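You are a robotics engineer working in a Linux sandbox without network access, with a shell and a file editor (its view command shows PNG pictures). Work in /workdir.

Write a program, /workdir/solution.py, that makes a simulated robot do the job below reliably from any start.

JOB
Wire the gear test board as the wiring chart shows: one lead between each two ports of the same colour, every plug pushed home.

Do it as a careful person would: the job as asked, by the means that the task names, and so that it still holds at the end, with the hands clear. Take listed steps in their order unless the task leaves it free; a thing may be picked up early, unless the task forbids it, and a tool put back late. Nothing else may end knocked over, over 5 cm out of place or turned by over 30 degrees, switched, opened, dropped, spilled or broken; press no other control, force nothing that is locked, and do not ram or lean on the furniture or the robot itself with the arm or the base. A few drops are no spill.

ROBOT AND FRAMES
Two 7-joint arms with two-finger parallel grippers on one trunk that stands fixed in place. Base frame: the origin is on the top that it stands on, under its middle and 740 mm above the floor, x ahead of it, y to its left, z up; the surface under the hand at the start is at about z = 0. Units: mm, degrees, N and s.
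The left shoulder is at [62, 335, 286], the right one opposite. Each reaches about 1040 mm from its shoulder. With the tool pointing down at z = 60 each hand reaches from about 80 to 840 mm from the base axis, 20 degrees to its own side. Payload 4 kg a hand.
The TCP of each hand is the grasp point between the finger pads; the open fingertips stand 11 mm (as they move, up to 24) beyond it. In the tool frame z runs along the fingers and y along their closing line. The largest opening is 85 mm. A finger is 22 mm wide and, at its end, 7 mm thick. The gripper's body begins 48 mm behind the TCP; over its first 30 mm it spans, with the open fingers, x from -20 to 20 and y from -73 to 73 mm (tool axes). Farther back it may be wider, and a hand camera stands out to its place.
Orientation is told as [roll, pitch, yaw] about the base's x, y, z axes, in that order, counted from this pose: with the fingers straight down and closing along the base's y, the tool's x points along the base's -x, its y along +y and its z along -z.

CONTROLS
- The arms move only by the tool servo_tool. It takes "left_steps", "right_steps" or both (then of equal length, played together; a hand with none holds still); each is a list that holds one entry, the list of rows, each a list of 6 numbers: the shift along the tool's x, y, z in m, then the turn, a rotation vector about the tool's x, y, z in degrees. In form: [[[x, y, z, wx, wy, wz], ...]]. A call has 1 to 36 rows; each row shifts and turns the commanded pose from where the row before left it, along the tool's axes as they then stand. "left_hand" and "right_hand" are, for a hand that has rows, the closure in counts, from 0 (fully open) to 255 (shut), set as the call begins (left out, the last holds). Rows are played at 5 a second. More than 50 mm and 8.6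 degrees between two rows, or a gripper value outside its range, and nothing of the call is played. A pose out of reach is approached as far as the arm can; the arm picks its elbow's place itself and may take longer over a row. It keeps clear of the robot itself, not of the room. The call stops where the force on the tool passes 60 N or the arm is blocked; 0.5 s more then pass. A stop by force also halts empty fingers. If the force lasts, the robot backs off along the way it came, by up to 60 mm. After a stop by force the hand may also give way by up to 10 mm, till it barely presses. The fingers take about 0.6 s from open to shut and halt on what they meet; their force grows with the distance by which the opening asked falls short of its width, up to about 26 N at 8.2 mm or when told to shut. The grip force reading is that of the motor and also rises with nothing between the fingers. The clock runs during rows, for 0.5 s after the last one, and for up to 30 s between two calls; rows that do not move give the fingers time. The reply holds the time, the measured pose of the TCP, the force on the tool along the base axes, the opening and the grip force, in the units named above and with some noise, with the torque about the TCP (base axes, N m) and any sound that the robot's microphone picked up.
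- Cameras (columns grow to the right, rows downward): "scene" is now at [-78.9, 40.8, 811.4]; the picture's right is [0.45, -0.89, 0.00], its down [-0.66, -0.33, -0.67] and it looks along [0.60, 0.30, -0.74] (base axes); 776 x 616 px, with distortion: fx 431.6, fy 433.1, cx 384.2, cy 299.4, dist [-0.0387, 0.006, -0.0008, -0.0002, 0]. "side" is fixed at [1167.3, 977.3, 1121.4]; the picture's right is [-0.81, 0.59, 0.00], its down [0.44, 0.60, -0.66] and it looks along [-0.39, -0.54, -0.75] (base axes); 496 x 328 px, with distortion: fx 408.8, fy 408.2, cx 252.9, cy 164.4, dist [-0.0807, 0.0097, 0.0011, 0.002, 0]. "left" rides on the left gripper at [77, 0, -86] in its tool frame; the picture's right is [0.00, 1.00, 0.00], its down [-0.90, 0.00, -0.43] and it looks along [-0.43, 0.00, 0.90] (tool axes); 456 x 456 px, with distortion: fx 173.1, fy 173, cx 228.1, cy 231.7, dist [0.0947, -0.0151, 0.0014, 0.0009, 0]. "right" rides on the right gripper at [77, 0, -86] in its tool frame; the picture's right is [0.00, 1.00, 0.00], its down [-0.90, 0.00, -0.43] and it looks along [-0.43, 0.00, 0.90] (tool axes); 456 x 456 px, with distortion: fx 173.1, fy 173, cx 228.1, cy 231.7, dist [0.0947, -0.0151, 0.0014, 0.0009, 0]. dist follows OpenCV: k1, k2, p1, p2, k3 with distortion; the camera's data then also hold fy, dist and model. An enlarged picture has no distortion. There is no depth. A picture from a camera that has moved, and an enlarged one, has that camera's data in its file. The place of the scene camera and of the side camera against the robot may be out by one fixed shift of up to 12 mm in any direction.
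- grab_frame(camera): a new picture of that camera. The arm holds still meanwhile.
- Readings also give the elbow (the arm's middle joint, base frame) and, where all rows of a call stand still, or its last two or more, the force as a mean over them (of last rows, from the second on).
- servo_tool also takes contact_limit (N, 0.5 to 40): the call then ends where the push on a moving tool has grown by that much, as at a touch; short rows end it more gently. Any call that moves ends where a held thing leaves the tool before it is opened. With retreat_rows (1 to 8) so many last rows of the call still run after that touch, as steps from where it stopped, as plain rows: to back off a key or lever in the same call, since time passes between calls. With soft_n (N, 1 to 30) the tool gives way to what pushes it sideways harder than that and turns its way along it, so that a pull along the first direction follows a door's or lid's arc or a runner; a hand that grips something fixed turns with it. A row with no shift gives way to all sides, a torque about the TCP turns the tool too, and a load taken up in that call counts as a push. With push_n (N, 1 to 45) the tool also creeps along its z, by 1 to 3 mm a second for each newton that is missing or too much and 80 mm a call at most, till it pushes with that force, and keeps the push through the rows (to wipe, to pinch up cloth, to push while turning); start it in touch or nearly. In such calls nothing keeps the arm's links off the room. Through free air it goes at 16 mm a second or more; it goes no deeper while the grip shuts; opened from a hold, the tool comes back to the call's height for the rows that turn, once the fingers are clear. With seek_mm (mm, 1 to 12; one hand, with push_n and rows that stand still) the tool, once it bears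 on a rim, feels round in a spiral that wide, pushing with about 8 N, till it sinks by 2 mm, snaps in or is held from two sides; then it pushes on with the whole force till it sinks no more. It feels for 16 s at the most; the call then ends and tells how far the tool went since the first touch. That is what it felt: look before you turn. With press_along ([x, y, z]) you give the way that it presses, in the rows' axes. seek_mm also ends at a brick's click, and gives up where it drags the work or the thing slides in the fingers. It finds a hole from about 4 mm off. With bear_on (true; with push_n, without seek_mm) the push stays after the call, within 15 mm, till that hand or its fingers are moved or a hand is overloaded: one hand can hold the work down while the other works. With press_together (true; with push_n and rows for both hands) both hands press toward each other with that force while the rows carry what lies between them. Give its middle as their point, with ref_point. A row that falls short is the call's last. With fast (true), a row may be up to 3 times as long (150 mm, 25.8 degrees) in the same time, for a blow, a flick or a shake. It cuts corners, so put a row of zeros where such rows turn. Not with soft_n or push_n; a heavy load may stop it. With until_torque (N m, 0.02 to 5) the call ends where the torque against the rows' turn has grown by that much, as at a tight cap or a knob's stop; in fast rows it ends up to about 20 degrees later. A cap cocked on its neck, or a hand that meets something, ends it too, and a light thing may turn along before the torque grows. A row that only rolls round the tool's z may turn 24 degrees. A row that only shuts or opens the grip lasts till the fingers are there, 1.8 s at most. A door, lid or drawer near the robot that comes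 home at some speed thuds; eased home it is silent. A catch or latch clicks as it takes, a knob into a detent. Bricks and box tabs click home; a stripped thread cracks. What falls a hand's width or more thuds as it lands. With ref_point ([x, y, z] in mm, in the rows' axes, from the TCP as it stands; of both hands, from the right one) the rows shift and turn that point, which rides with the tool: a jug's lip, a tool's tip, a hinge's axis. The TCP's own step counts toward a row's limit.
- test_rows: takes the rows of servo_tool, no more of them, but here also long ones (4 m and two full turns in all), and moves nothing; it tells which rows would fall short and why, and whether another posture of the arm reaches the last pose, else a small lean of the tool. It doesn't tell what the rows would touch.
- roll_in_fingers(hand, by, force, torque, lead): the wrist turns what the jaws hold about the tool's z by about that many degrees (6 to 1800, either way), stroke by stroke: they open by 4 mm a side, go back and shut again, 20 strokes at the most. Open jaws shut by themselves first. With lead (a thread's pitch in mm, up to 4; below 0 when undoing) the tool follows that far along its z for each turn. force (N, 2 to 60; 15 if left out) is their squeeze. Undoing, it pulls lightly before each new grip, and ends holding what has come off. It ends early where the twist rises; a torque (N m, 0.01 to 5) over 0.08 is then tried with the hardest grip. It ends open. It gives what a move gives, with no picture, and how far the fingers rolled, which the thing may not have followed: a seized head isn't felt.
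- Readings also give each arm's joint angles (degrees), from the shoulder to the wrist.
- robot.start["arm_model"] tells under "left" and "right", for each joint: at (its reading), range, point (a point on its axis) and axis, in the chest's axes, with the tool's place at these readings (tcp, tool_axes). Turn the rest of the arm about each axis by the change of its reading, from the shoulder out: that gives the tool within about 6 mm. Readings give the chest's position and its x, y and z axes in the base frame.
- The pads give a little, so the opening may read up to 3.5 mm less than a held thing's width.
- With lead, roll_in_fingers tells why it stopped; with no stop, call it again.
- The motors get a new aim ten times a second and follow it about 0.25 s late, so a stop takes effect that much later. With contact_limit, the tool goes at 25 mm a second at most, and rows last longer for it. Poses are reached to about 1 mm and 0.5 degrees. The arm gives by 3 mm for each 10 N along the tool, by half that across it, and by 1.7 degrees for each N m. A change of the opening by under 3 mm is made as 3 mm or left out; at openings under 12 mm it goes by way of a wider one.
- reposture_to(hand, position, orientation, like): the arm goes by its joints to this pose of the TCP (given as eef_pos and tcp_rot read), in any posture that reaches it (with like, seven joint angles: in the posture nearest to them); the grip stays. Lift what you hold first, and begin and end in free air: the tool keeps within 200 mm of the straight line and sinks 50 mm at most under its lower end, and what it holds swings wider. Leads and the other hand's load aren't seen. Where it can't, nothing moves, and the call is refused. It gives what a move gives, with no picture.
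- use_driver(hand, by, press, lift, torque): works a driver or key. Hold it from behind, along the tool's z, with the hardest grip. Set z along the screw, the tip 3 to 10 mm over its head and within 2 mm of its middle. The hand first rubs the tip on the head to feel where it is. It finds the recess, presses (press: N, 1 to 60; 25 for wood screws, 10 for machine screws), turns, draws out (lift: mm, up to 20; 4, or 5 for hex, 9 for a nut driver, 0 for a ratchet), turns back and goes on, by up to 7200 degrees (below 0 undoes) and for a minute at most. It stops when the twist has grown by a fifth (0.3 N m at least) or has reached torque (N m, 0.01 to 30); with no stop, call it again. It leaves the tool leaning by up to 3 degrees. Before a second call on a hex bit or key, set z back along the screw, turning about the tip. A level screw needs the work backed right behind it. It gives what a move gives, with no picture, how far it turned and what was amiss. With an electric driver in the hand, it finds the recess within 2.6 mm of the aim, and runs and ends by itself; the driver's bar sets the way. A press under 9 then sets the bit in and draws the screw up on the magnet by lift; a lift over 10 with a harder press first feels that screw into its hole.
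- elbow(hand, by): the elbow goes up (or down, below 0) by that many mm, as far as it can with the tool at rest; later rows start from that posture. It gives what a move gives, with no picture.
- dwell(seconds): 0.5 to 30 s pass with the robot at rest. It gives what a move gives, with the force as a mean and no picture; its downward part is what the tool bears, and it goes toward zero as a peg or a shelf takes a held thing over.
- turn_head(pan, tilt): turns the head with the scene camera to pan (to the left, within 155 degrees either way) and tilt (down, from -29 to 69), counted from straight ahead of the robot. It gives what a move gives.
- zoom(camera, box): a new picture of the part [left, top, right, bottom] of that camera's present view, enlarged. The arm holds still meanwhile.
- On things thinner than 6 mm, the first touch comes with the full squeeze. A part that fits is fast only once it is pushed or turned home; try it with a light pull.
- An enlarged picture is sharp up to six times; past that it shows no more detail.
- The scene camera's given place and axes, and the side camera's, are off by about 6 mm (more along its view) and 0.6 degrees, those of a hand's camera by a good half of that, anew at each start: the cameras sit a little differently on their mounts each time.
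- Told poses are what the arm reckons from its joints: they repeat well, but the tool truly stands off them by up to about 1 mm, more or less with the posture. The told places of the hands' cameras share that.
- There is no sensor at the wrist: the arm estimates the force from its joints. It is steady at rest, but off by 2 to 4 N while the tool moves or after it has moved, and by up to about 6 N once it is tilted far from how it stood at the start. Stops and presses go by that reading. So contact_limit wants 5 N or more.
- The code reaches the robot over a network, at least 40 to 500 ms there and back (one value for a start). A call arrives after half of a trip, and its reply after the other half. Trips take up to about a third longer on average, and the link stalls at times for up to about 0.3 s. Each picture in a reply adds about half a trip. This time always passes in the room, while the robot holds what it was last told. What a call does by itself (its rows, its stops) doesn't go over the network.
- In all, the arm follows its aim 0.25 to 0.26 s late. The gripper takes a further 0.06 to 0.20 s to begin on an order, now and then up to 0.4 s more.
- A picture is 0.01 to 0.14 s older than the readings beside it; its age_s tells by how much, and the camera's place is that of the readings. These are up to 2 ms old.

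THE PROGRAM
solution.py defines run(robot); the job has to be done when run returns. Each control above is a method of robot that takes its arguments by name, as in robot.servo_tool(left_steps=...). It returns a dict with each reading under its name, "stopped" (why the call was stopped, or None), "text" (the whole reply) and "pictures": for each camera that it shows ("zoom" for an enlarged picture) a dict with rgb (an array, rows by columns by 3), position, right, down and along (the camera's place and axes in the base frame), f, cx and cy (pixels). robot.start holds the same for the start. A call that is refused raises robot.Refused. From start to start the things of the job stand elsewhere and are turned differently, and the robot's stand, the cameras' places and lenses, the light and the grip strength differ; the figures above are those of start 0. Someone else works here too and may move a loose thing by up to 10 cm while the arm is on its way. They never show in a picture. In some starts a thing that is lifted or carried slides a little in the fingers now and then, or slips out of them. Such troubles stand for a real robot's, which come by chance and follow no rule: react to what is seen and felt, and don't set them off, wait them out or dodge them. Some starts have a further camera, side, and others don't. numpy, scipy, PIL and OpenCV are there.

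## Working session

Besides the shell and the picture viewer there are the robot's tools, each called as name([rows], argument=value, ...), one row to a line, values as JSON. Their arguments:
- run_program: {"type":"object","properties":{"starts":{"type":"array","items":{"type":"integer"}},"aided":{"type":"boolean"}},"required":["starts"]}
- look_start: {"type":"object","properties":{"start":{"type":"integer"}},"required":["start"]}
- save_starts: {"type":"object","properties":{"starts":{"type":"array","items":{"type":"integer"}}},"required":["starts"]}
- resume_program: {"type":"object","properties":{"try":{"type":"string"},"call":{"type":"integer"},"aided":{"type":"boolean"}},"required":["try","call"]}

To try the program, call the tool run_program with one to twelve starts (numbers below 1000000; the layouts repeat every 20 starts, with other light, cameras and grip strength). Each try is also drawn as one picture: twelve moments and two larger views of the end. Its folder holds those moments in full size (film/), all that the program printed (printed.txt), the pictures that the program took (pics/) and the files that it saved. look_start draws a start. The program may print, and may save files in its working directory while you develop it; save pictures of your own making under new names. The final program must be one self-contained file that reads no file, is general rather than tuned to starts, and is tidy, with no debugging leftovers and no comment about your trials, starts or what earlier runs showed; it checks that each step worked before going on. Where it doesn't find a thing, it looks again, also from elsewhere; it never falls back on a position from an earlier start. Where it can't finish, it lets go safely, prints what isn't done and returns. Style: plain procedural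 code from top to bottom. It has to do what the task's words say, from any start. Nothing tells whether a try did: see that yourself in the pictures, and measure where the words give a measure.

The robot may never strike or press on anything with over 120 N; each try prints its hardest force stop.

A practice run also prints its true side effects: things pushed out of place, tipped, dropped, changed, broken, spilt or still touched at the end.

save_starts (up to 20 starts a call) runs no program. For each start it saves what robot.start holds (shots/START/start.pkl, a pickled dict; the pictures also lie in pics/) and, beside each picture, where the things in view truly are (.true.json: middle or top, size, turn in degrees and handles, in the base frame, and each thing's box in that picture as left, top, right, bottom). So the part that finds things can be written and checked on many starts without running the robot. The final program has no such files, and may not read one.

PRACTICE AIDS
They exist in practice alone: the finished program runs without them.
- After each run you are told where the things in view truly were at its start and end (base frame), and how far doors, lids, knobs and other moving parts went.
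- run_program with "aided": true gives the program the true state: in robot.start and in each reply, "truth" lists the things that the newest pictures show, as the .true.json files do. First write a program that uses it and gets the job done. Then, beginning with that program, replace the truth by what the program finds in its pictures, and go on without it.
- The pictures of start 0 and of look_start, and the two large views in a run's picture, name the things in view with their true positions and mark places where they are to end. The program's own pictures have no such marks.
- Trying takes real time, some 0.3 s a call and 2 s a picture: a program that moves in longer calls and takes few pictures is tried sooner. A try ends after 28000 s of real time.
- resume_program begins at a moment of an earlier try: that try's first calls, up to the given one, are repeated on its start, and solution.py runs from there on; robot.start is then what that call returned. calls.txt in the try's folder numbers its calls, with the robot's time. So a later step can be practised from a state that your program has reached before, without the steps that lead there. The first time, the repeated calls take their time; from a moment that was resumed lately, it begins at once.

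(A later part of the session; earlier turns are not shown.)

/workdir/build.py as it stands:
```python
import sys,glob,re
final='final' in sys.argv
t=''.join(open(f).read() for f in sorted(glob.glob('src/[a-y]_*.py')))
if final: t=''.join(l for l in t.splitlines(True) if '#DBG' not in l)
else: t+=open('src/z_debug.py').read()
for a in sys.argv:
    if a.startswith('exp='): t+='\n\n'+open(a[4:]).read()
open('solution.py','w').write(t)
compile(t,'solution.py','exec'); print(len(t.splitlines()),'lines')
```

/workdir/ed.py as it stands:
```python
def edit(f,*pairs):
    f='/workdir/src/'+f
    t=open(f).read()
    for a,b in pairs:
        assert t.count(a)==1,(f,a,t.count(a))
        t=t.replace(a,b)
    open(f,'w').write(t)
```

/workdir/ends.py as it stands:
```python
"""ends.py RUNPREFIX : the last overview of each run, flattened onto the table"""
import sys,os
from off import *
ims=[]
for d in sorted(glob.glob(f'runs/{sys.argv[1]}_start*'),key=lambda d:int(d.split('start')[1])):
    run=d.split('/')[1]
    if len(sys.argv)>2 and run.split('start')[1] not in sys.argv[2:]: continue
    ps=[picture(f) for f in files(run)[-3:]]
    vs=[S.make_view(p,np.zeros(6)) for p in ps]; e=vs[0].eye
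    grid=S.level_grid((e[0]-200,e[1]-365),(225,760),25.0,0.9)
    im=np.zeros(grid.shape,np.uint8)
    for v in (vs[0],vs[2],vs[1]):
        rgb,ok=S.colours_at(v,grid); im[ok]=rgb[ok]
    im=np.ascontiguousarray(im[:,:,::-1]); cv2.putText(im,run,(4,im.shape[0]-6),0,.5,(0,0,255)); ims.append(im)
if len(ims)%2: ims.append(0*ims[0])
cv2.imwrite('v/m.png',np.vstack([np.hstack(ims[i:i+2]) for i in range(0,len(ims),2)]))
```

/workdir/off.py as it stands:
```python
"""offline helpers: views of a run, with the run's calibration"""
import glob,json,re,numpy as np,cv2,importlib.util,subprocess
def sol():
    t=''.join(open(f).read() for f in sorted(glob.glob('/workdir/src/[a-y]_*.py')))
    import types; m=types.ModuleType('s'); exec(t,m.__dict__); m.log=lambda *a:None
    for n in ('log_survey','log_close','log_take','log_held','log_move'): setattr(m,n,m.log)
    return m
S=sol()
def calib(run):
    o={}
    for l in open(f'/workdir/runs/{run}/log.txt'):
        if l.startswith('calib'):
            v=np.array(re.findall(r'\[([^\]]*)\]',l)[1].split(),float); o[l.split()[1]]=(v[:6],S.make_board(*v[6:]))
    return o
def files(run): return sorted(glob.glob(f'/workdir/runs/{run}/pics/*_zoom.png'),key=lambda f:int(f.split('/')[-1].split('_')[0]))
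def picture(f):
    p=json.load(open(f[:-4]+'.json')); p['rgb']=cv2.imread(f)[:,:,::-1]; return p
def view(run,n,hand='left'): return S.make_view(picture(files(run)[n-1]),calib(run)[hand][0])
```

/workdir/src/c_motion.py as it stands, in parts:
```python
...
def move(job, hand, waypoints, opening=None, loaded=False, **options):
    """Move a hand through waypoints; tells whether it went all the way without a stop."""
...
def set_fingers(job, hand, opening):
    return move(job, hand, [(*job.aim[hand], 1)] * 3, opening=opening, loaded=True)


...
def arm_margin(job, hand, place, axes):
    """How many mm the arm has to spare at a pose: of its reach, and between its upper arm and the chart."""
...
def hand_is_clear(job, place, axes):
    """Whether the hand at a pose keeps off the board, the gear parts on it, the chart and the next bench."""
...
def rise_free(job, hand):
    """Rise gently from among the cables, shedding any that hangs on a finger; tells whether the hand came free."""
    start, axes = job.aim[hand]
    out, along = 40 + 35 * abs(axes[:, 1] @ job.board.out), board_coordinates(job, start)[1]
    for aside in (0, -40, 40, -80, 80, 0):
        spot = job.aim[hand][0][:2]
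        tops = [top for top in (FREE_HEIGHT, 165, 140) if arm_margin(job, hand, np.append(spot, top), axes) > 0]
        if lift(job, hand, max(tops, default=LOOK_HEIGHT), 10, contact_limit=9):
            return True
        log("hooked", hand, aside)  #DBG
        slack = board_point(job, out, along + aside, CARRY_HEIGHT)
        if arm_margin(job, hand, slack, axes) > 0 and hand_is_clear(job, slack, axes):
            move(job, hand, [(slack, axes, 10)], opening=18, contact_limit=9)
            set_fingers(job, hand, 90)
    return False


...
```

resume_program(try="031_start133", call=441)

```text
start 133: the program ran to its end; ended at 866 s after 10 calls; force stops 0; side effects: none; picture: runs/035_start133/film.png
truly, at the start (base frame, mm): gear lead middle [804.0, -139.0, 2.0]; white plug middle [711.0, -125.0, 6.0], turned 70.0 degrees; white plug middle [724.0, -89.0, 6.0], turned 70.0 degrees; gear lead middle [743.0, -1.0, 3.0]; white plug middle [649.0, -15.0, 5.0], turned 87.0 degrees; white plug middle [652.0, 24.0, 6.0], turned 86.0 degrees; gear lead middle [700.0, 41.0, 2.0]; white plug middle [609.0, 68.0, 6.0], turned 61.0 degrees; white plug middle [628.0, 102.0, 6.0], turned 61.0 degrees; gear lead middle [783.0, 138.0, 2.0]; white plug middle [689.0, 127.0, 6.0], turned 85.0 degrees; white plug middle [692.0, 165.0, 6.0], turned 85.0 degrees; gear lead middle [729.0, 282.0, 2.0]; white plug middle [645.0, 238.0, 6.0], turned 107.0 degrees; white plug middle [636.0, 275.0, 6.0], turned 101.0 degrees; gear lead middle [737.0, 344.0, 2.0]
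truly, at the end (base frame, mm): gear lead middle [654.0, -102.0, 16.0]; white plug middle [563.0, -127.0, 30.0], turned 90.0 degrees; white plug middle [563.0, -72.0, 30.0], turned 90.0 degrees; gear lead middle [654.0, -13.0, 16.0]; white plug middle [563.0, -40.0, 30.0], turned 90.0 degrees; white plug middle [563.0, 15.0, 30.0], turned 90.0 degrees; gear lead middle [653.0, 90.0, 16.0]; white plug middle [563.0, 47.0, 30.0], turned 90.0 degrees; white plug middle [563.0, 134.0, 30.0], turned 90.0 degrees; gear lead middle [652.0, 133.0, 16.0]; white plug middle [563.0, 79.0, 30.0], turned 90.0 degrees; white plug middle [563.0, 189.0, 30.0], turned 90.0 degrees; gear lead middle [642.0, 275.0, 23.0]; white plug middle [563.0, 221.0, 30.0], turned 90.0 degrees; white plug middle [628.0, 347.0, 6.0], turned 165.0 degrees; gear lead middle [636.0, 332.0, 46.0]
[651.7, 338.3, 27.8] [4.4, -0.5, 141.9] 18.4
True  [651.7, 338.3, 27.7] [-1.2, 0.3, 1.2] 18.4
True  [647.6, 340.3, 69.3] [-6.5, 1.8, -5.9] 18.8
False ): the force on the tool changed  [641.7, 342.1, 78.4] [-2.3, 1.2, -2.7] 18.8
True  [614.4, 339.1, 77.7] [1.2, 0.5, 0.5] 18.8
True  [613.5, 339.2, 77.0] [1.0, -3.1, 0.3] 83.2
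True  [613.9, 338.8, 189.4] [0.5, -0.2, -0.4] 83.6
True  [649.7, 192.4, 344.2] [1.4, -1.2, -0.4] 83.6
```

resume_program(try="031_start133", call=392)

```text
start 133: the program ran to its end; ended at 786 s after 10 calls; force stops 0; side effects: none; picture: runs/036_start133/film.png
truly, at the start (base frame, mm): gear lead middle [804.0, -139.0, 2.0]; white plug middle [711.0, -125.0, 6.0], turned 70.0 degrees; white plug middle [724.0, -89.0, 6.0], turned 70.0 degrees; gear lead middle [743.0, -1.0, 3.0]; white plug middle [649.0, -15.0, 5.0], turned 87.0 degrees; white plug middle [652.0, 24.0, 6.0], turned 86.0 degrees; gear lead middle [700.0, 41.0, 2.0]; white plug middle [609.0, 68.0, 6.0], turned 61.0 degrees; white plug middle [628.0, 102.0, 6.0], turned 61.0 degrees; gear lead middle [783.0, 138.0, 2.0]; white plug middle [689.0, 127.0, 6.0], turned 85.0 degrees; white plug middle [692.0, 165.0, 6.0], turned 85.0 degrees; gear lead middle [729.0, 282.0, 2.0]; white plug middle [645.0, 238.0, 6.0], turned 107.0 degrees; white plug middle [636.0, 275.0, 6.0], turned 101.0 degrees; gear lead middle [737.0, 344.0, 2.0]
truly, at the end (base frame, mm): gear lead middle [654.0, -102.0, 16.0]; white plug middle [563.0, -127.0, 30.0], turned 90.0 degrees; white plug middle [563.0, -72.0, 30.0], turned 90.0 degrees; gear lead middle [654.0, -13.0, 16.0]; white plug middle [563.0, -40.0, 30.0], turned 90.0 degrees; white plug middle [563.0, 15.0, 30.0], turned 90.0 degrees; gear lead middle [653.0, 90.0, 16.0]; white plug middle [563.0, 47.0, 30.0], turned 90.0 degrees; white plug middle [563.0, 134.0, 30.0], turned 90.0 degrees; gear lead middle [652.0, 133.0, 16.0]; white plug middle [563.0, 79.0, 30.0], turned 90.0 degrees; white plug middle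 [563.0, 189.0, 30.0], turned 90.0 degrees; gear lead middle [644.0, 270.0, 20.0]; white plug middle [563.0, 221.0, 30.0], turned 90.0 degrees; white plug middle [600.0, 343.0, 6.0], turned 175.0 degrees; gear lead middle [638.0, 333.0, 54.0]
[642.3, 373.5, 24.2] [-0.2, 0.2, -179.8] 18.4
True  [642.3, 373.5, 24.2] [-0.1, 0.4, 2.5] 18.4
True  [642.7, 372.9, 75.1] [0.9, 0.4, 0.1] 18.4
False ): the force on the tool changed  [641.3, 372.4, 112.8] [0.4, -1.4, -5.2] 18.8
True  [591.4, 373.7, 76.1] [2.0, -0.3, 0.2] 18.4
True  [591.4, 373.7, 76.0] [2.0, 0.0, -0.1] 84.0
True  [591.2, 374.1, 190.3] [-2.1, 0.2, 0.6] 84.0
True  [650.9, 193.9, 345.3] [0.5, 0.6, -1.9] 84.0
```

```bash
cd /workdir && python - <<'E'
from ed import edit
edit('c_motion.py',('''        if arm_margin(job, hand, slack, axes) > 0 and hand_is_clear(job, slack, axes):
            move(job, hand, [(slack, axes, 10)], opening=18, contact_limit=9)
            set_fingers(job, hand, 90)
''','''        if (arm_margin(job, hand, slack, axes) > 0 and hand_is_clear(job, slack, axes)
                and move(job, hand, [(slack, axes, 10)], opening=18, contact_limit=9)):
            set_fingers(job, hand, 90)
'''))
E
sed -n '/^def rise_free/,/^def arm_give/p' src/c_motion.py; sed -n '/^def let_go/,/^def take/p' src/e_handle.py; diff -rq src src_030
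python build.py
```

```text
def rise_free(job, hand):
    """Rise gently from among the cables, shedding any that hangs on a finger; tells whether the hand came free."""
    start, axes = job.aim[hand]
    out, along = 40 + 35 * abs(axes[:, 1] @ job.board.out), board_coordinates(job, start)[1]
    for aside in (0, -40, 40, -80, 80, 0):
        spot = job.aim[hand][0][:2]
        tops = [top for top in (FREE_HEIGHT, 165, 140) if arm_margin(job, hand, np.append(spot, top), axes) > 0]
        if lift(job, hand, max(tops, default=LOOK_HEIGHT), 10, contact_limit=9):
            return True
        log("hooked", hand, aside)  #DBG
        slack = board_point(job, out, along + aside, CARRY_HEIGHT)
        if (arm_margin(job, hand, slack, axes) > 0 and hand_is_clear(job, slack, axes)
                and move(job, hand, [(slack, axes, 10)], opening=18, contact_limit=9)):
            set_fingers(job, hand, 90)
    return False


def make_way(job, hand):
    """Take the other hand aside, so that this one can work in front of the board."""
    other = HANDS[hand == "left"]
    if job.working == other:
        lift(job, other, LOOK_HEIGHT + 40)
        aside = board_point(job, 50, 640, 340) if other == "left" else board_point(job, 30, -260, 340)
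        move(job, other, [(aside, tool_axes(0), 45)])
    job.working = hand


def go_to(job, hand, place, axes, opening=None):
    """Bring the empty hand to a pose in the free air in front of the board."""
    make_way(job, hand)
    lift(job, hand, LOOK_HEIGHT)
    if move(job, hand, [(place, axes, 40)], opening=opening):
        return True
    return rise_free(job, hand) and move(job, hand, [(place, axes, 20)], opening=opening, contact_limit=9)


def arm_give(job, hand, point, force):
def let_go(job, hand):
    set_fingers(job, hand, 18)
    place, axes = job.aim[hand]
    place = place - 12 * axes[:, 2]
    move(job, hand, [(place, axes, 12), (np.append(place[:2], max(place[2], CARRY_HEIGHT)), axes, 20)])
    rise_free(job, hand)


def take(job, grip):
Files src/a_head.py and src_030/a_head.py differ
Files src/c_motion.py and src_030/c_motion.py differ
Files src/e_handle.py and src_030/e_handle.py differ
1435 lines
```

run_program(starts=[153,160,161,163,164,166,168,170,173,174,175,179])

```text
start 153: the program ran to its end; ended at 835 s after 542 calls; force stops 0; side effects: none; picture: runs/037_start153/film.png
truly, at the start (base frame, mm): gear lead middle [804.0, -139.0, 2.0]; white plug middle [711.0, -125.0, 6.0], turned 70.0 degrees; white plug middle [724.0, -89.0, 6.0], turned 70.0 degrees; gear lead middle [743.0, 0.0, 3.0]; white plug middle [649.0, -15.0, 5.0], turned 87.0 degrees; white plug middle [652.0, 24.0, 6.0], turned 86.0 degrees; gear lead middle [699.0, 41.0, 2.0]; white plug middle [609.0, 68.0, 6.0], turned 61.0 degrees; white plug middle [628.0, 102.0, 6.0], turned 61.0 degrees; gear lead middle [783.0, 139.0, 2.0]; white plug middle [689.0, 127.0, 6.0], turned 85.0 degrees; white plug middle [692.0, 165.0,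 6.0], turned 85.0 degrees; gear lead middle [729.0, 282.0, 2.0]; white plug middle [645.0, 238.0, 6.0], turned 107.0 degrees; white plug middle [636.0, 275.0, 6.0], turned 101.0 degrees; gear lead middle [737.0, 344.0, 2.0]
truly, at the end (base frame, mm): gear lead middle [654.0, -101.0, 16.0]; white plug middle [563.0, -127.0, 30.0], turned 90.0 degrees; white plug middle [563.0, -72.0, 30.0], turned 90.0 degrees; gear lead middle [654.0, -14.0, 16.0]; white plug middle [563.0, -40.0, 30.0], turned 90.0 degrees; white plug middle [563.0, 15.0, 30.0], turned 90.0 degrees; gear lead middle [653.0, 91.0, 16.0]; white plug middle [563.0, 47.0, 30.0], turned 90.0 degrees; white plug middle [563.0, 134.0, 30.0], turned 90.0 degrees; gear lead middle [652.0, 133.0, 16.0]; white plug middle [563.0, 79.0, 30.0], turned 90.0 degrees; white plug middle [563.0, 189.0, 30.0], turned 90.0 degrees; gear lead middle [647.0, 288.0, 15.0]; white plug middle [563.0, 221.0, 30.0], turned 90.0 degrees; white plug middle [563.0, 363.0, 30.0], turned 89.0 degrees; gear lead middle [608.0, 343.0, 18.0]
setbacks 2 put downs 2 mends 0 presses {}
All leads are wired and pushed home.

start 160: the program ran to its end; ended at 810 s after 554 calls; force stops 0; side effects: none; picture: runs/037_start160/film.png
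truly, at the start (base frame, mm): gear lead middle [735.0, -34.0, 2.0]; white plug middle [643.0, -52.0, 6.0], turned 89.0 degrees; white plug middle [643.0, -13.0, 6.0], turned 89.0 degrees; gear lead middle [691.0, 133.0, 2.0]; white plug middle [622.0, 67.0, 6.0], turned 122.0 degrees; white plug middle [603.0, 101.0, 6.0], turned 122.0 degrees; gear lead middle [738.0, 180.0, 3.0]; white plug middle [645.0, 166.0, 6.0], turned 89.0 degrees; white plug middle [646.0, 204.0, 5.0], turned 86.0 degrees; gear lead middle [691.0, 272.0, 2.0]; white plug middle [598.0, 257.0, 6.0], turned 88.0 degrees; white plug middle [599.0, 295.0, 6.0], turned 88.0 degrees; gear lead middle [745.0, 365.0, 2.0]; white plug middle [656.0, 333.0, 6.0], turned 98.0 degrees; white plug middle [651.0, 370.0, 6.0], turned 98.0 degrees; gear lead middle [773.0, 441.0, 2.0]
truly, at the end (base frame, mm): gear lead middle [654.0, 2.0, 15.0]; white plug middle [563.0, -27.0, 30.0], turned 90.0 degrees; white plug middle [563.0, 28.0, 30.0], turned 90.0 degrees; gear lead middle [654.0, 86.0, 16.0]; white plug middle [563.0, 60.0, 30.0], turned 90.0 degrees; white plug middle [563.0, 115.0, 30.0], turned 90.0 degrees; gear lead middle [653.0, 187.0, 14.0]; white plug middle [563.0, 147.0, 30.0], turned 90.0 degrees; white plug middle [563.0, 234.0, 30.0], turned 90.0 degrees; gear lead middle [652.0, 234.0, 16.0]; white plug middle [563.0, 179.0, 30.0], turned 90.0 degrees; white plug middle [563.0, 289.0, 30.0], turned 90.0 degrees; gear lead middle [647.0, 387.0, 16.0]; white plug middle [563.0, 321.0, 30.0], turned 90.0 degrees; white plug middle [563.0, 463.0, 30.0], turned 92.0 degrees; gear lead middle [634.0, 434.0, 15.0]
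setbacks 2 put downs 3 mends 0 presses {}
All leads are wired and pushed home.

start 161: the program ran to its end; ended at 838 s after 517 calls; force stops 0; side effects: none; picture: runs/037_start161/film.png
truly, at the start (base frame, mm): gear lead middle [714.0, -216.0, 2.0]; white plug middle [628.0, -176.0, 6.0], turned 54.0 degrees; white plug middle [651.0, -146.0, 6.0], turned 54.0 degrees; gear lead middle [748.0, -48.0, 2.0]; white plug middle [655.0, -64.0, 6.0], turned 88.0 degrees; white plug middle [656.0, -26.0, 6.0], turned 88.0 degrees; gear lead middle [672.0, 5.0, 2.0]; white plug middle [581.0, -17.0, 6.0], turned 91.0 degrees; white plug middle [580.0, 21.0, 6.0], turned 91.0 degrees; gear lead middle [634.0, 124.0, 2.0]; white plug middle [542.0, 112.0, 6.0], turned 89.0 degrees; white plug middle [542.0, 151.0, 6.0], turned 89.0 degrees; gear lead middle [723.0, 164.0, 2.0]; white plug middle [629.0, 150.0, 6.0], turned 86.0 degrees; white plug middle [632.0, 189.0, 6.0], turned 86.0 degrees; gear lead middle [679.0, 233.0, 2.0]
truly, at the end (base frame, mm): gear lead middle [604.0, -149.0, 16.0]; white plug middle [513.0, -177.0, 30.0], turned 90.0 degrees; white plug middle [513.0, -122.0, 30.0], turned 90.0 degrees; gear lead middle [604.0, -64.0, 16.0]; white plug middle [513.0, -90.0, 30.0], turned 90.0 degrees; white plug middle [513.0, -35.0, 30.0], turned 90.0 degrees; gear lead middle [603.0, 41.0, 15.0]; white plug middle [513.0, -3.0, 30.0], turned 90.0 degrees; white plug middle [513.0, 84.0, 30.0], turned 90.0 degrees; gear lead middle [602.0, 80.0, 17.0]; white plug middle [513.0, 29.0, 30.0], turned 90.0 degrees; white plug middle [513.0, 139.0, 30.0], turned 90.0 degrees; gear lead middle [599.0, 243.0, 18.0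]; white plug middle [513.0, 171.0, 30.0], turned 90.0 degrees; white plug middle [513.0, 313.0, 30.0], turned 90.0 degrees; gear lead middle [604.0, 254.0, 15.0]
setbacks 0 put downs 0 mends 0 presses {}
All leads are wired and pushed home.

start 163: the program ran to its end; ended at 1079 s after 575 calls; force stops 0; side effects: none; picture: runs/037_start163/film.png
truly, at the start (base frame, mm): gear lead middle [822.0, 22.0, 2.0]; white plug middle [731.0, -3.0, 6.0], turned 93.0 degrees; white plug middle [729.0, 35.0, 6.0], turned 93.0 degrees; gear lead middle [807.0, 112.0, 2.0]; white plug middle [722.0, 71.0, 6.0], turned 104.0 degrees; white plug middle [713.0, 108.0, 6.0], turned 104.0 degrees; gear lead middle [804.0, 173.0, 2.0]; white plug middle [711.0, 163.0, 6.0], turned 84.0 degrees; white plug middle [714.0, 201.0, 6.0], turned 84.0 degrees; gear lead middle [788.0, 243.0, 2.0]; white plug middle [694.0, 246.0, 6.0], turned 76.0 degrees; white plug middle [703.0, 283.0, 6.0], turned 77.0 degrees; gear lead middle [665.0, 267.0, 3.0]; white plug middle [601.0, 217.0, 6.0], turned 62.0 degrees; white plug middle [618.0, 251.0, 6.0], turned 62.0 degrees; gear lead middle [799.0, 427.0, 3.0]
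truly, at the end (base frame, mm): gear lead middle [654.0, -2.0, 16.0]; white plug middle [563.0, -27.0, 30.0], turned 90.0 degrees; white plug middle [563.0, 28.0, 30.0], turned 90.0 degrees; gear lead middle [654.0, 86.0, 17.0]; white plug middle [563.0, 60.0, 30.0], turned 90.0 degrees; white plug middle [563.0, 115.0, 30.0], turned 90.0 degrees; gear lead middle [653.0, 190.0, 15.0]; white plug middle [563.0, 147.0, 30.0], turned 90.0 degrees; white plug middle [563.0, 234.0, 30.0], turned 90.0 degrees; gear lead middle [652.0, 236.0, 17.0]; white plug middle [564.0, 179.0, 31.0], turned 91.0 degrees; white plug middle [563.0, 289.0, 30.0], turned 90.0 degrees; gear lead middle [612.0, 413.0, 23.0]; white plug middle [563.0, 321.0, 30.0], turned 90.0 degrees; white plug middle [563.0, 463.0, 30.0], turned 90.0 degrees; gear lead middle [632.0, 439.0, 21.0]
setbacks 1 put downs 5 mends 0 presses {}
All leads are wired and pushed home.

start 164: the program ran to its end; ended at 985 s after 539 calls; force stops 0; side effects: none; picture: runs/037_start164/film.png
truly, at the start (base frame, mm): gear lead middle [778.0, -34.0, 2.0]; white plug middle [685.0, -50.0, 6.0], turned 88.0 degrees; white plug middle [686.0, -12.0, 6.0], turned 88.0 degrees; gear lead middle [709.0, 15.0, 2.0]; white plug middle [613.0, 28.0, 6.0], turned 59.0 degrees; white plug middle [633.0, 60.0, 6.0], turned 59.0 degrees; gear lead middle [763.0, 245.0, 2.0]; white plug middle [674.0, 213.0, 6.0], turned 98.0 degrees; white plug middle [669.0, 251.0, 6.0], turned 98.0 degrees; gear lead middle [689.0, 174.0, 2.0]; white plug middle [595.0, 183.0, 6.0], turned 73.0 degrees; white plug middle [606.0, 219.0, 6.0], turned 73.0 degrees; gear lead middle [661.0, 291.0, 2.0];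 white plug middle [570.0, 269.0, 6.0], turned 92.0 degrees; white plug middle [568.0, 307.0, 6.0], turned 92.0 degrees; gear lead middle [719.0, 342.0, 2.0]
truly, at the end (base frame, mm): gear lead middle [604.0, -51.0, 16.0]; white plug middle [513.0, -77.0, 30.0], turned 90.0 degrees; white plug middle [513.0, -22.0, 30.0], turned 90.0 degrees; gear lead middle [602.0, 53.0, 16.0]; white plug middle [513.0, 10.0, 30.0], turned 90.0 degrees; white plug middle [513.0, 65.0, 30.0], turned 90.0 degrees; gear lead middle [602.0, 183.0, 17.0]; white plug middle [513.0, 129.0, 30.0], turned 90.0 degrees; white plug middle [513.0, 239.0, 30.0], turned 90.0 degrees; gear lead middle [603.0, 140.0, 15.0]; white plug middle [513.0, 97.0, 30.0], turned 90.0 degrees; white plug middle [513.0, 184.0, 30.0], turned 90.0 degrees; gear lead middle [599.0, 341.0, 17.0]; white plug middle [513.0, 271.0, 30.0], turned 90.0 degrees; white plug middle [513.0, 413.0, 30.0], turned 90.0 degrees; gear lead middle [601.0, 351.0, 11.0]
setbacks 0 put downs 1 mends 0 presses {9: 1}
All leads are wired and pushed home.

start 166: the program ran to its end; ended at 1130 s after 698 calls; force stops 0; side effects: none; picture: runs/037_start166/film.png
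truly, at the start (base frame, mm): gear lead middle [700.0, -68.0, 2.0]; white plug middle [635.0, -136.0, 6.0], turned 124.0 degrees; white plug middle [613.0, -104.0, 6.0], turned 124.0 degrees; gear lead middle [808.0, -19.0, 2.0]; white plug middle [718.0, -45.0, 6.0], turned 94.0 degrees; white plug middle [715.0, -6.0, 6.0], turned 93.0 degrees; gear lead middle [714.0, 37.0, 2.0]; white plug middle [620.0, 51.0, 6.0], turned 70.0 degrees; white plug middle [634.0, 87.0, 6.0], turned 70.0 degrees; gear lead middle [761.0, 149.0, 2.0]; white plug middle [667.0, 147.0, 6.0], turned 80.0 degrees; white plug middle [674.0, 184.0, 6.0], turned 80.0 degrees; gear lead middle [701.0, 232.0, 2.0]; white plug middle [607.0, 238.0, 6.0], turned 74.0 degrees; white plug middle [617.0, 275.0, 6.0], turned 74.0 degrees; gear lead middle [797.0, 314.0, 2.0]
truly, at the end (base frame, mm): gear lead middle [654.0, -99.0, 16.0]; white plug middle [563.0, -127.0, 30.0], turned 90.0 degrees; white plug middle [563.0, -72.0, 30.0], turned 90.0 degrees; gear lead middle [654.0, -6.0, 16.0]; white plug middle [563.0, -40.0, 30.0], turned 90.0 degrees; white plug middle [563.0, 15.0, 30.0], turned 90.0 degrees; gear lead middle [652.0, 91.0, 14.0]; white plug middle [563.0, 47.0, 30.0], turned 90.0 degrees; white plug middle [563.0, 134.0, 30.0], turned 90.0 degrees; gear lead middle [652.0, 136.0, 17.0]; white plug middle [563.0, 79.0, 30.0], turned 90.0 degrees; white plug middle [563.0, 189.0, 30.0], turned 90.0 degrees; gear lead middle [648.0, 295.0, 19.0]; white plug middle [563.0, 221.0, 30.0], turned 90.0 degrees; white plug middle [563.0, 363.0, 31.0], turned 90.0 degrees; gear lead middle [639.0, 333.0, 20.0]
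setbacks 7 put downs 8 mends 1 presses {}
All leads are wired and pushed home.

start 168: the program ran to its end; ended at 972 s after 604 calls; force stops 0; side effects: none; picture: runs/037_start168/film.png
truly, at the start (base frame, mm): gear lead middle [790.0, -2.0, 2.0]; white plug middle [701.0, -35.0, 6.0], turned 99.0 degrees; white plug middle [696.0, 3.0, 6.0], turned 99.0 degrees; gear lead middle [845.0, 193.0, 1.0]; white plug middle [752.0, 177.0, 6.0], turned 88.0 degrees; white plug middle [754.0, 215.0, 6.0], turned 87.0 degrees; gear lead middle [752.0, 131.0, 2.0]; white plug middle [657.0, 129.0, 6.0], turned 79.0 degrees; white plug middle [664.0, 167.0, 6.0], turned 79.0 degrees; gear lead middle [769.0, 296.0, 4.0]; white plug middle [694.0, 243.0, 5.0], turned 112.0 degrees; white plug middle [688.0, 253.0, 6.0], turned 114.0 degrees; gear lead middle [726.0, 304.0, 10.0]; white plug middle [793.0, 221.0, 6.0], turned -103.0 degrees; white plug middle [621.0, 373.0, 5.0], turned 65.0 degrees; gear lead middle [734.0, 425.0, 2.0]
truly, at the end (base frame, mm): gear lead middle [654.0, 1.0, 16.0]; white plug middle [563.0, -27.0, 30.0], turned 90.0 degrees; white plug middle [563.0, 28.0, 30.0], turned 90.0 degrees; gear lead middle [653.0, 189.0, 16.0]; white plug middle [563.0, 147.0, 30.0], turned 90.0 degrees; white plug middle [563.0, 234.0, 30.0], turned 90.0 degrees; gear lead middle [654.0, 86.0, 16.0]; white plug middle [563.0, 60.0, 30.0], turned 90.0 degrees; white plug middle [563.0, 115.0, 30.0], turned 90.0 degrees; gear lead middle [632.0, 271.0, 18.0]; white plug middle [563.0, 179.0, 30.0], turned 90.0 degrees; white plug middle [563.0, 289.0, 30.0], turned 90.0 degrees; gear lead middle [640.0, 382.0, 19.0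]; white plug middle [563.0, 376.0, 30.0], turned 90.0 degrees; white plug middle [563.0, 431.0, 30.0], turned 89.0 degrees; gear lead middle [645.0, 380.0, 16.0]
setbacks 2 put downs 6 mends 0 presses {9: 1}
All leads are wired and pushed home.

start 170: the program ran to its end; ended at 830 s after 515 calls; force stops 0; side effects: none; picture: runs/037_start170/film.png
truly, at the start (base frame, mm): gear lead middle [750.0, -8.0, 2.0]; white plug middle [656.0, -9.0, 6.0], turned 79.0 degrees; white plug middle [663.0, 28.0, 6.0], turned 79.0 degrees; gear lead middle [815.0, 70.0, 2.0]; white plug middle [722.0, 90.0, 6.0], turned 66.0 degrees; white plug middle [738.0, 125.0, 6.0], turned 67.0 degrees; gear lead middle [716.0, 121.0, 2.0]; white plug middle [622.0, 126.0, 6.0], turned 75.0 degrees; white plug middle [632.0, 163.0, 6.0], turned 75.0 degrees; gear lead middle [716.0, 259.0, 2.0]; white plug middle [637.0, 208.0, 6.0], turned 111.0 degrees; white plug middle [623.0, 244.0, 6.0], turned 111.0 degrees; gear lead middle [737.0, 325.0, 2.0]; white plug middle [646.0, 302.0, 6.0], turned 93.0 degrees; white plug middle [644.0, 340.0, 6.0], turned 93.0 degrees; gear lead middle [770.0, 406.0, 2.0]
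truly, at the end (base frame, mm): gear lead middle [654.0, -1.0, 16.0]; white plug middle [563.0, -27.0, 30.0], turned 90.0 degrees; white plug middle [563.0, 28.0, 30.0], turned 90.0 degrees; gear lead middle [654.0, 84.0, 16.0]; white plug middle [563.0, 60.0, 30.0], turned 90.0 degrees; white plug middle [563.0, 115.0, 31.0], turned 90.0 degrees; gear lead middle [650.0, 221.0, 18.0]; white plug middle [563.0, 179.0, 30.0], turned 90.0 degrees; white plug middle [563.0, 289.0, 30.0], turned 90.0 degrees; gear lead middle [652.0, 199.0, 16.0]; white plug middle [563.0, 147.0, 30.0], turned 90.0 degrees; white plug middle [563.0, 234.0, 30.0], turned 90.0 degrees; gear lead middle [648.0, 393.0, 15.0]; white plug middle [563.0, 321.0, 30.0], turned 90.0 degrees; white plug middle [563.0, 463.0, 30.0], turned 90.0 degrees; gear lead middle [654.0, 400.0, 16.0]
setbacks 1 put downs 1 mends 0 presses {}
All leads are wired and pushed home.

start 173: the program ran to its end; ended at 807 s after 563 calls; force stops 0; side effects: none; picture: runs/037_start173/film.png
truly, at the start (base frame, mm): gear lead middle [804.0, -139.0, 2.0]; white plug middle [711.0, -125.0, 6.0], turned 70.0 degrees; white plug middle [724.0, -89.0, 6.0], turned 70.0 degrees; gear lead middle [743.0, -1.0, 3.0]; white plug middle [649.0, -15.0, 5.0], turned 87.0 degrees; white plug middle [652.0, 24.0, 6.0], turned 86.0 degrees; gear lead middle [700.0, 41.0, 2.0]; white plug middle [609.0, 68.0, 6.0], turned 61.0 degrees; white plug middle [628.0, 102.0, 6.0], turned 61.0 degrees; gear lead middle [783.0, 138.0, 2.0]; white plug middle [689.0, 127.0, 6.0], turned 85.0 degrees; white plug middle [692.0, 165.0, 6.0], turned 85.0 degrees; gear lead middle [729.0, 282.0, 2.0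]; white plug middle [645.0, 238.0, 6.0], turned 107.0 degrees; white plug middle [636.0, 275.0, 6.0], turned 101.0 degrees; gear lead middle [737.0, 344.0, 2.0]
truly, at the end (base frame, mm): gear lead middle [654.0, -101.0, 16.0]; white plug middle [563.0, -127.0, 30.0], turned 90.0 degrees; white plug middle [563.0, -72.0, 30.0], turned 90.0 degrees; gear lead middle [654.0, -14.0, 16.0]; white plug middle [563.0, -40.0, 30.0], turned 90.0 degrees; white plug middle [563.0, 15.0, 30.0], turned 90.0 degrees; gear lead middle [653.0, 91.0, 16.0]; white plug middle [563.0, 47.0, 30.0], turned 90.0 degrees; white plug middle [563.0, 134.0, 30.0], turned 90.0 degrees; gear lead middle [652.0, 133.0, 16.0]; white plug middle [563.0, 79.0, 30.0], turned 90.0 degrees; white plug middle [563.0, 189.0, 30.0], turned 90.0 degrees; gear lead middle [647.0, 289.0, 18.0]; white plug middle [563.0, 221.0, 30.0], turned 90.0 degrees; white plug middle [563.0, 363.0, 30.0], turned 90.0 degrees; gear lead middle [654.0, 299.0, 14.0]
setbacks 2 put downs 2 mends 0 presses {11: 1}
All leads are wired and pushed home.

start 174: the program ran to its end; ended at 857 s after 579 calls; force stops 0; side effects: none; picture: runs/037_start174/film.png
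truly, at the start (base frame, mm): gear lead middle [699.0, -148.0, 2.0]; white plug middle [605.0, -148.0, 6.0], turned 78.0 degrees; white plug middle [613.0, -111.0, 6.0], turned 78.0 degrees; gear lead middle [650.0, -11.0, 2.0]; white plug middle [556.0, -18.0, 6.0], turned 83.0 degrees; white plug middle [561.0, 20.0, 6.0], turned 83.0 degrees; gear lead middle [699.0, 75.0, 2.0]; white plug middle [605.0, 63.0, 6.0], turned 85.0 degrees; white plug middle [608.0, 101.0, 6.0], turned 85.0 degrees; gear lead middle [646.0, 154.0, 2.0]; white plug middle [553.0, 139.0, 6.0], turned 88.0 degrees; white plug middle [555.0, 177.0, 6.0], turned 88.0 degrees; gear lead middle [677.0, 226.0, 2.0]; white plug middle [582.0, 222.0, 6.0], turned 81.0 degrees; white plug middle [589.0, 260.0, 6.0], turned 81.0 degrees; gear lead middle [688.0, 335.0, 2.0]
truly, at the end (base frame, mm): gear lead middle [604.0, -98.0, 16.0]; white plug middle [513.0, -127.0, 30.0], turned 90.0 degrees; white plug middle [513.0, -72.0, 30.0], turned 90.0 degrees; gear lead middle [604.0, -14.0, 16.0]; white plug middle [513.0, -40.0, 30.0], turned 90.0 degrees; white plug middle [513.0, 15.0, 30.0], turned 90.0 degrees; gear lead middle [602.0, 91.0, 13.0]; white plug middle [513.0, 47.0, 30.0], turned 90.0 degrees; white plug middle [513.0, 134.0, 30.0], turned 90.0 degrees; gear lead middle [602.0, 133.0, 16.0]; white plug middle [513.0, 79.0, 30.0], turned 90.0 degrees; white plug middle [513.0, 189.0, 30.0], turned 90.0 degrees; gear lead middle [598.0, 289.0, 17.0]; white plug middle [513.0, 221.0, 30.0], turned 90.0 degrees; white plug middle [513.0, 363.0, 30.0], turned 90.0 degrees; gear lead middle [598.0, 298.0, 13.0]
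setbacks 1 put downs 3 mends 0 presses {9: 1}
All leads are wired and pushed home.

start 175: the program ran to its end; ended at 886 s after 550 calls; force stops 0; side effects: none; picture: runs/037_start175/film.png
truly, at the start (base frame, mm): gear lead middle [836.0, -63.0, 2.0]; white plug middle [756.0, -112.0, 6.0], turned 109.0 degrees; white plug middle [743.0, -77.0, 6.0], turned 109.0 degrees; gear lead middle [776.0, -20.0, 2.0]; white plug middle [682.0, -30.0, 6.0], turned 87.0 degrees; white plug middle [686.0, 7.0, 6.0], turned 84.0 degrees; gear lead middle [684.0, -67.0, 10.0]; white plug middle [605.0, -32.0, 5.0], turned -107.0 degrees; white plug middle [615.0, -3.0, 6.0], turned -138.0 degrees; gear lead middle [724.0, 193.0, 4.0]; white plug middle [645.0, 138.0, 5.0], turned 116.0 degrees; white plug middle [634.0, 174.0, 5.0], turned 113.0 degrees; gear lead middle [727.0, 250.0, 3.0]; white plug middle [637.0, 242.0, 5.0], turned 83.0 degrees; white plug middle [634.0, 280.0, 6.0], turned 83.0 degrees; gear lead middle [752.0, 377.0, 2.0]
truly, at the end (base frame, mm): gear lead middle [654.0, -101.0, 16.0]; white plug middle [563.0, -127.0, 30.0], turned 90.0 degrees; white plug middle [563.0, -72.0, 30.0], turned 90.0 degrees; gear lead middle [653.0, 92.0, 16.0]; white plug middle [563.0, 47.0, 30.0], turned 90.0 degrees; white plug middle [563.0, 134.0, 30.0], turned 90.0 degrees; gear lead middle [649.0, -9.0, 19.0]; white plug middle [563.0, -40.0, 30.0], turned -90.0 degrees; white plug middle [563.0, 15.0, 30.0], turned -90.0 degrees; gear lead middle [639.0, 164.0, 18.0]; white plug middle [563.0, 79.0, 30.0], turned 91.0 degrees; white plug middle [563.0, 189.0, 30.0], turned 90.0 degrees; gear lead middle [643.0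, 273.0, 15.0]; white plug middle [563.0, 276.0, 29.0], turned 89.0 degrees; white plug middle [563.0, 331.0, 30.0], turned 90.0 degrees; gear lead middle [648.0, 293.0, 17.0]
setbacks 1 put downs 3 mends 0 presses {}
All leads are wired and pushed home.

start 179: the program ran to its end; ended at 989 s after 634 calls; force stops 0; side effects: none; picture: runs/037_start179/film.png
truly, at the start (base frame, mm): gear lead middle [802.0, -126.0, 3.0]; white plug middle [711.0, -100.0, 6.0], turned 62.0 degrees; white plug middle [730.0, -65.0, 6.0], turned 64.0 degrees; gear lead middle [730.0, -66.0, 2.0]; white plug middle [641.0, -32.0, 6.0], turned 56.0 degrees; white plug middle [662.0, 0.0, 6.0], turned 56.0 degrees; gear lead middle [769.0, 49.0, 2.0]; white plug middle [675.0, 43.0, 6.0], turned 82.0 degrees; white plug middle [680.0, 80.0, 6.0], turned 82.0 degrees; gear lead middle [724.0, 103.0, 2.0]; white plug middle [629.0, 121.0, 6.0], turned 58.0 degrees; white plug middle [650.0, 153.0, 6.0], turned 58.0 degrees; gear lead middle [715.0, 283.0, 2.0]; white plug middle [643.0, 222.0, 6.0], turned 118.0 degrees; white plug middle [625.0, 256.0, 6.0], turned 118.0 degrees; gear lead middle [713.0, 328.0, 4.0]
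truly, at the end (base frame, mm): gear lead middle [654.0, -106.0, 15.0]; white plug middle [563.0, -127.0, 30.0], turned 90.0 degrees; white plug middle [563.0, -72.0, 30.0], turned 90.0 degrees; gear lead middle [654.0, -14.0, 16.0]; white plug middle [563.0, -40.0, 30.0], turned 90.0 degrees; white plug middle [563.0, 15.0, 30.0], turned 90.0 degrees; gear lead middle [631.0, 115.0, 26.0]; white plug middle [563.0, 79.0, 30.0], turned 89.0 degrees; white plug middle [563.0, 189.0, 30.0], turned 90.0 degrees; gear lead middle [652.0, 98.0, 15.0]; white plug middle [563.0, 47.0, 30.0], turned 90.0 degrees; white plug middle [563.0, 134.0, 30.0], turned 90.0 degrees; gear lead middle [649.0, 291.0, 17.0]; white plug middle [563.0, 221.0, 30.0], turned 90.0 degrees; white plug middle [563.0, 363.0, 30.0], turned 90.0 degrees; gear lead middle [651.0, 301.0, 12.0]
setbacks 1 put downs 4 mends 1 presses {9: 1}
All leads are wired and pushed home.
```

```bash
cd /workdir && python build.py final && rm -rf src_037 && cp -r src src_037; grep -c hooked runs/037_*/log.txt; grep -h "stopped in" runs/037*/log.txt | grep -v "changed by as much" | cut -c1-300; python gaps.py 037; python ends.py 037; python -c "
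import cv2;im=cv2.imread('v/m.png');print(im.shape)"
```

```text
1355 lines
runs/037_start153/log.txt:0
runs/037_start160/log.txt:0
runs/037_start161/log.txt:0
runs/037_start163/log.txt:0
runs/037_start164/log.txt:0
runs/037_start166/log.txt:0
runs/037_start168/log.txt:0
runs/037_start170/log.txt:0
runs/037_start173/log.txt:0
runs/037_start174/log.txt:0
runs/037_start175/log.txt:0
runs/037_start179/log.txt:0
    l 708.3 15 goal [583.1, 463.1, 75.0] [704.2, 422.2, 37.4] [-0.4, 0.1, 170.3] F [0.1, 0.7, -1.3] op 11.2 q [-4.5, 61.2, 9.0, 55.8, -8.5, 63.3, 22.4] el [428.1, 363.8, 487.9] stopped in row 1 (left hand): the held thing left the tool; the commanded pose is now the measured one ['stopped in row 1 (
    l 1009.7 2 goal [626.1, 345.2, 65.8] [625.8, 345.8, 66.1] [1.4, -0.6, 179.7] F [0.8, -2.3, 1.5] op 10.4 q [-2.7, 48.9, -0.4, 77.6, -1.3, 54.1, 3.5] el [376.0, 350.1, 563.0] stopped in row 2 (left hand): the held thing left the tool; the commanded pose is now the measured one ['stopped in row 2 (
037_start153 overviews 19 median 0.4  0.5  0.2  0.2  0.2 -0.0  0.2 -0.0 -0.3 -0.0 -0.3  0.2  0.0  0.0 -0.0 -0.2 -0.0
037_start160 overviews 19 median -0.0  0.2  0.2 -0.0 -0.0  0.2 -0.0  0.2 -0.0 -0.0 -0.0  0.2  0.2 -0.0 -0.0  0.0  0.2
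037_start161 overviews 17 median 0.4  0.2 -0.0 -0.0 -0.0  0.0  0.0  0.0  0.0  0.0  0.0  0.0 -0.5 -0.2 -0.5 -0.5 -0.2
037_start163 overviews 18 median 0.7  0.7  0.5  0.2  0.2  0.2 -0.2 -0.0 -0.0 -0.0  0.2  0.2 -0.2  0.0 -0.2 -0.2 -0.2
037_start164 overviews 20 median -0.0  0.2  0.2  0.2  0.2  0.2  0.2 -0.0  0.0 -0.0  0.2 -0.0 -0.2 -0.2 -0.2 -0.2 -0.2
037_start166 overviews 24 median 0.7  0.2  0.2 -0.0 -0.0  0.0 -0.2  0.2 -0.2  0.0  0.5  0.5 -0.2 -0.0 -0.0  0.0 -0.0
037_start168 overviews 21 median 0.3  0.4  0.4  0.4  0.1  0.1  0.1 -0.1 -0.1 -0.1 -0.1 -0.1 -0.1 -0.1  0.1 -0.1  0.1
037_start170 overviews 18 median 0.4 -0.0 -0.0 -0.2 -0.2  0.2 -0.0 -0.0 -0.0  0.0 -0.0  0.0  0.0  0.0  0.0  0.0  0.2
037_start173 overviews 17 median -0.3  0.5  0.2  0.5 -0.0  0.2 -0.0 -0.0 -0.3 -0.0 -0.0 -0.0  0.0 -0.0  0.0  0.0  0.0
037_start174 overviews 21 median -0.1  0.2  0.2  0.2  0.2 -0.0 -0.0 -0.0 -0.2 -0.2  0.2 -0.0  0.0 -0.0 -0.0  0.0  0.0
037_start175 overviews 15 median 0.4  0.2  0.2  0.2  0.0  0.0  0.2 -0.0 -0.2 -0.2  0.2 -0.2 -0.2 -0.2 -0.2 -0.2  0.0
037_start179 overviews 21 median 0.2  0.0  0.0 -0.2 -0.2 -0.2  0.0  0.0 -0.2 -0.2  0.0 -0.2  0.0 -0.2  0.0  0.0 -0.0
(1218, 1368, 3)
```

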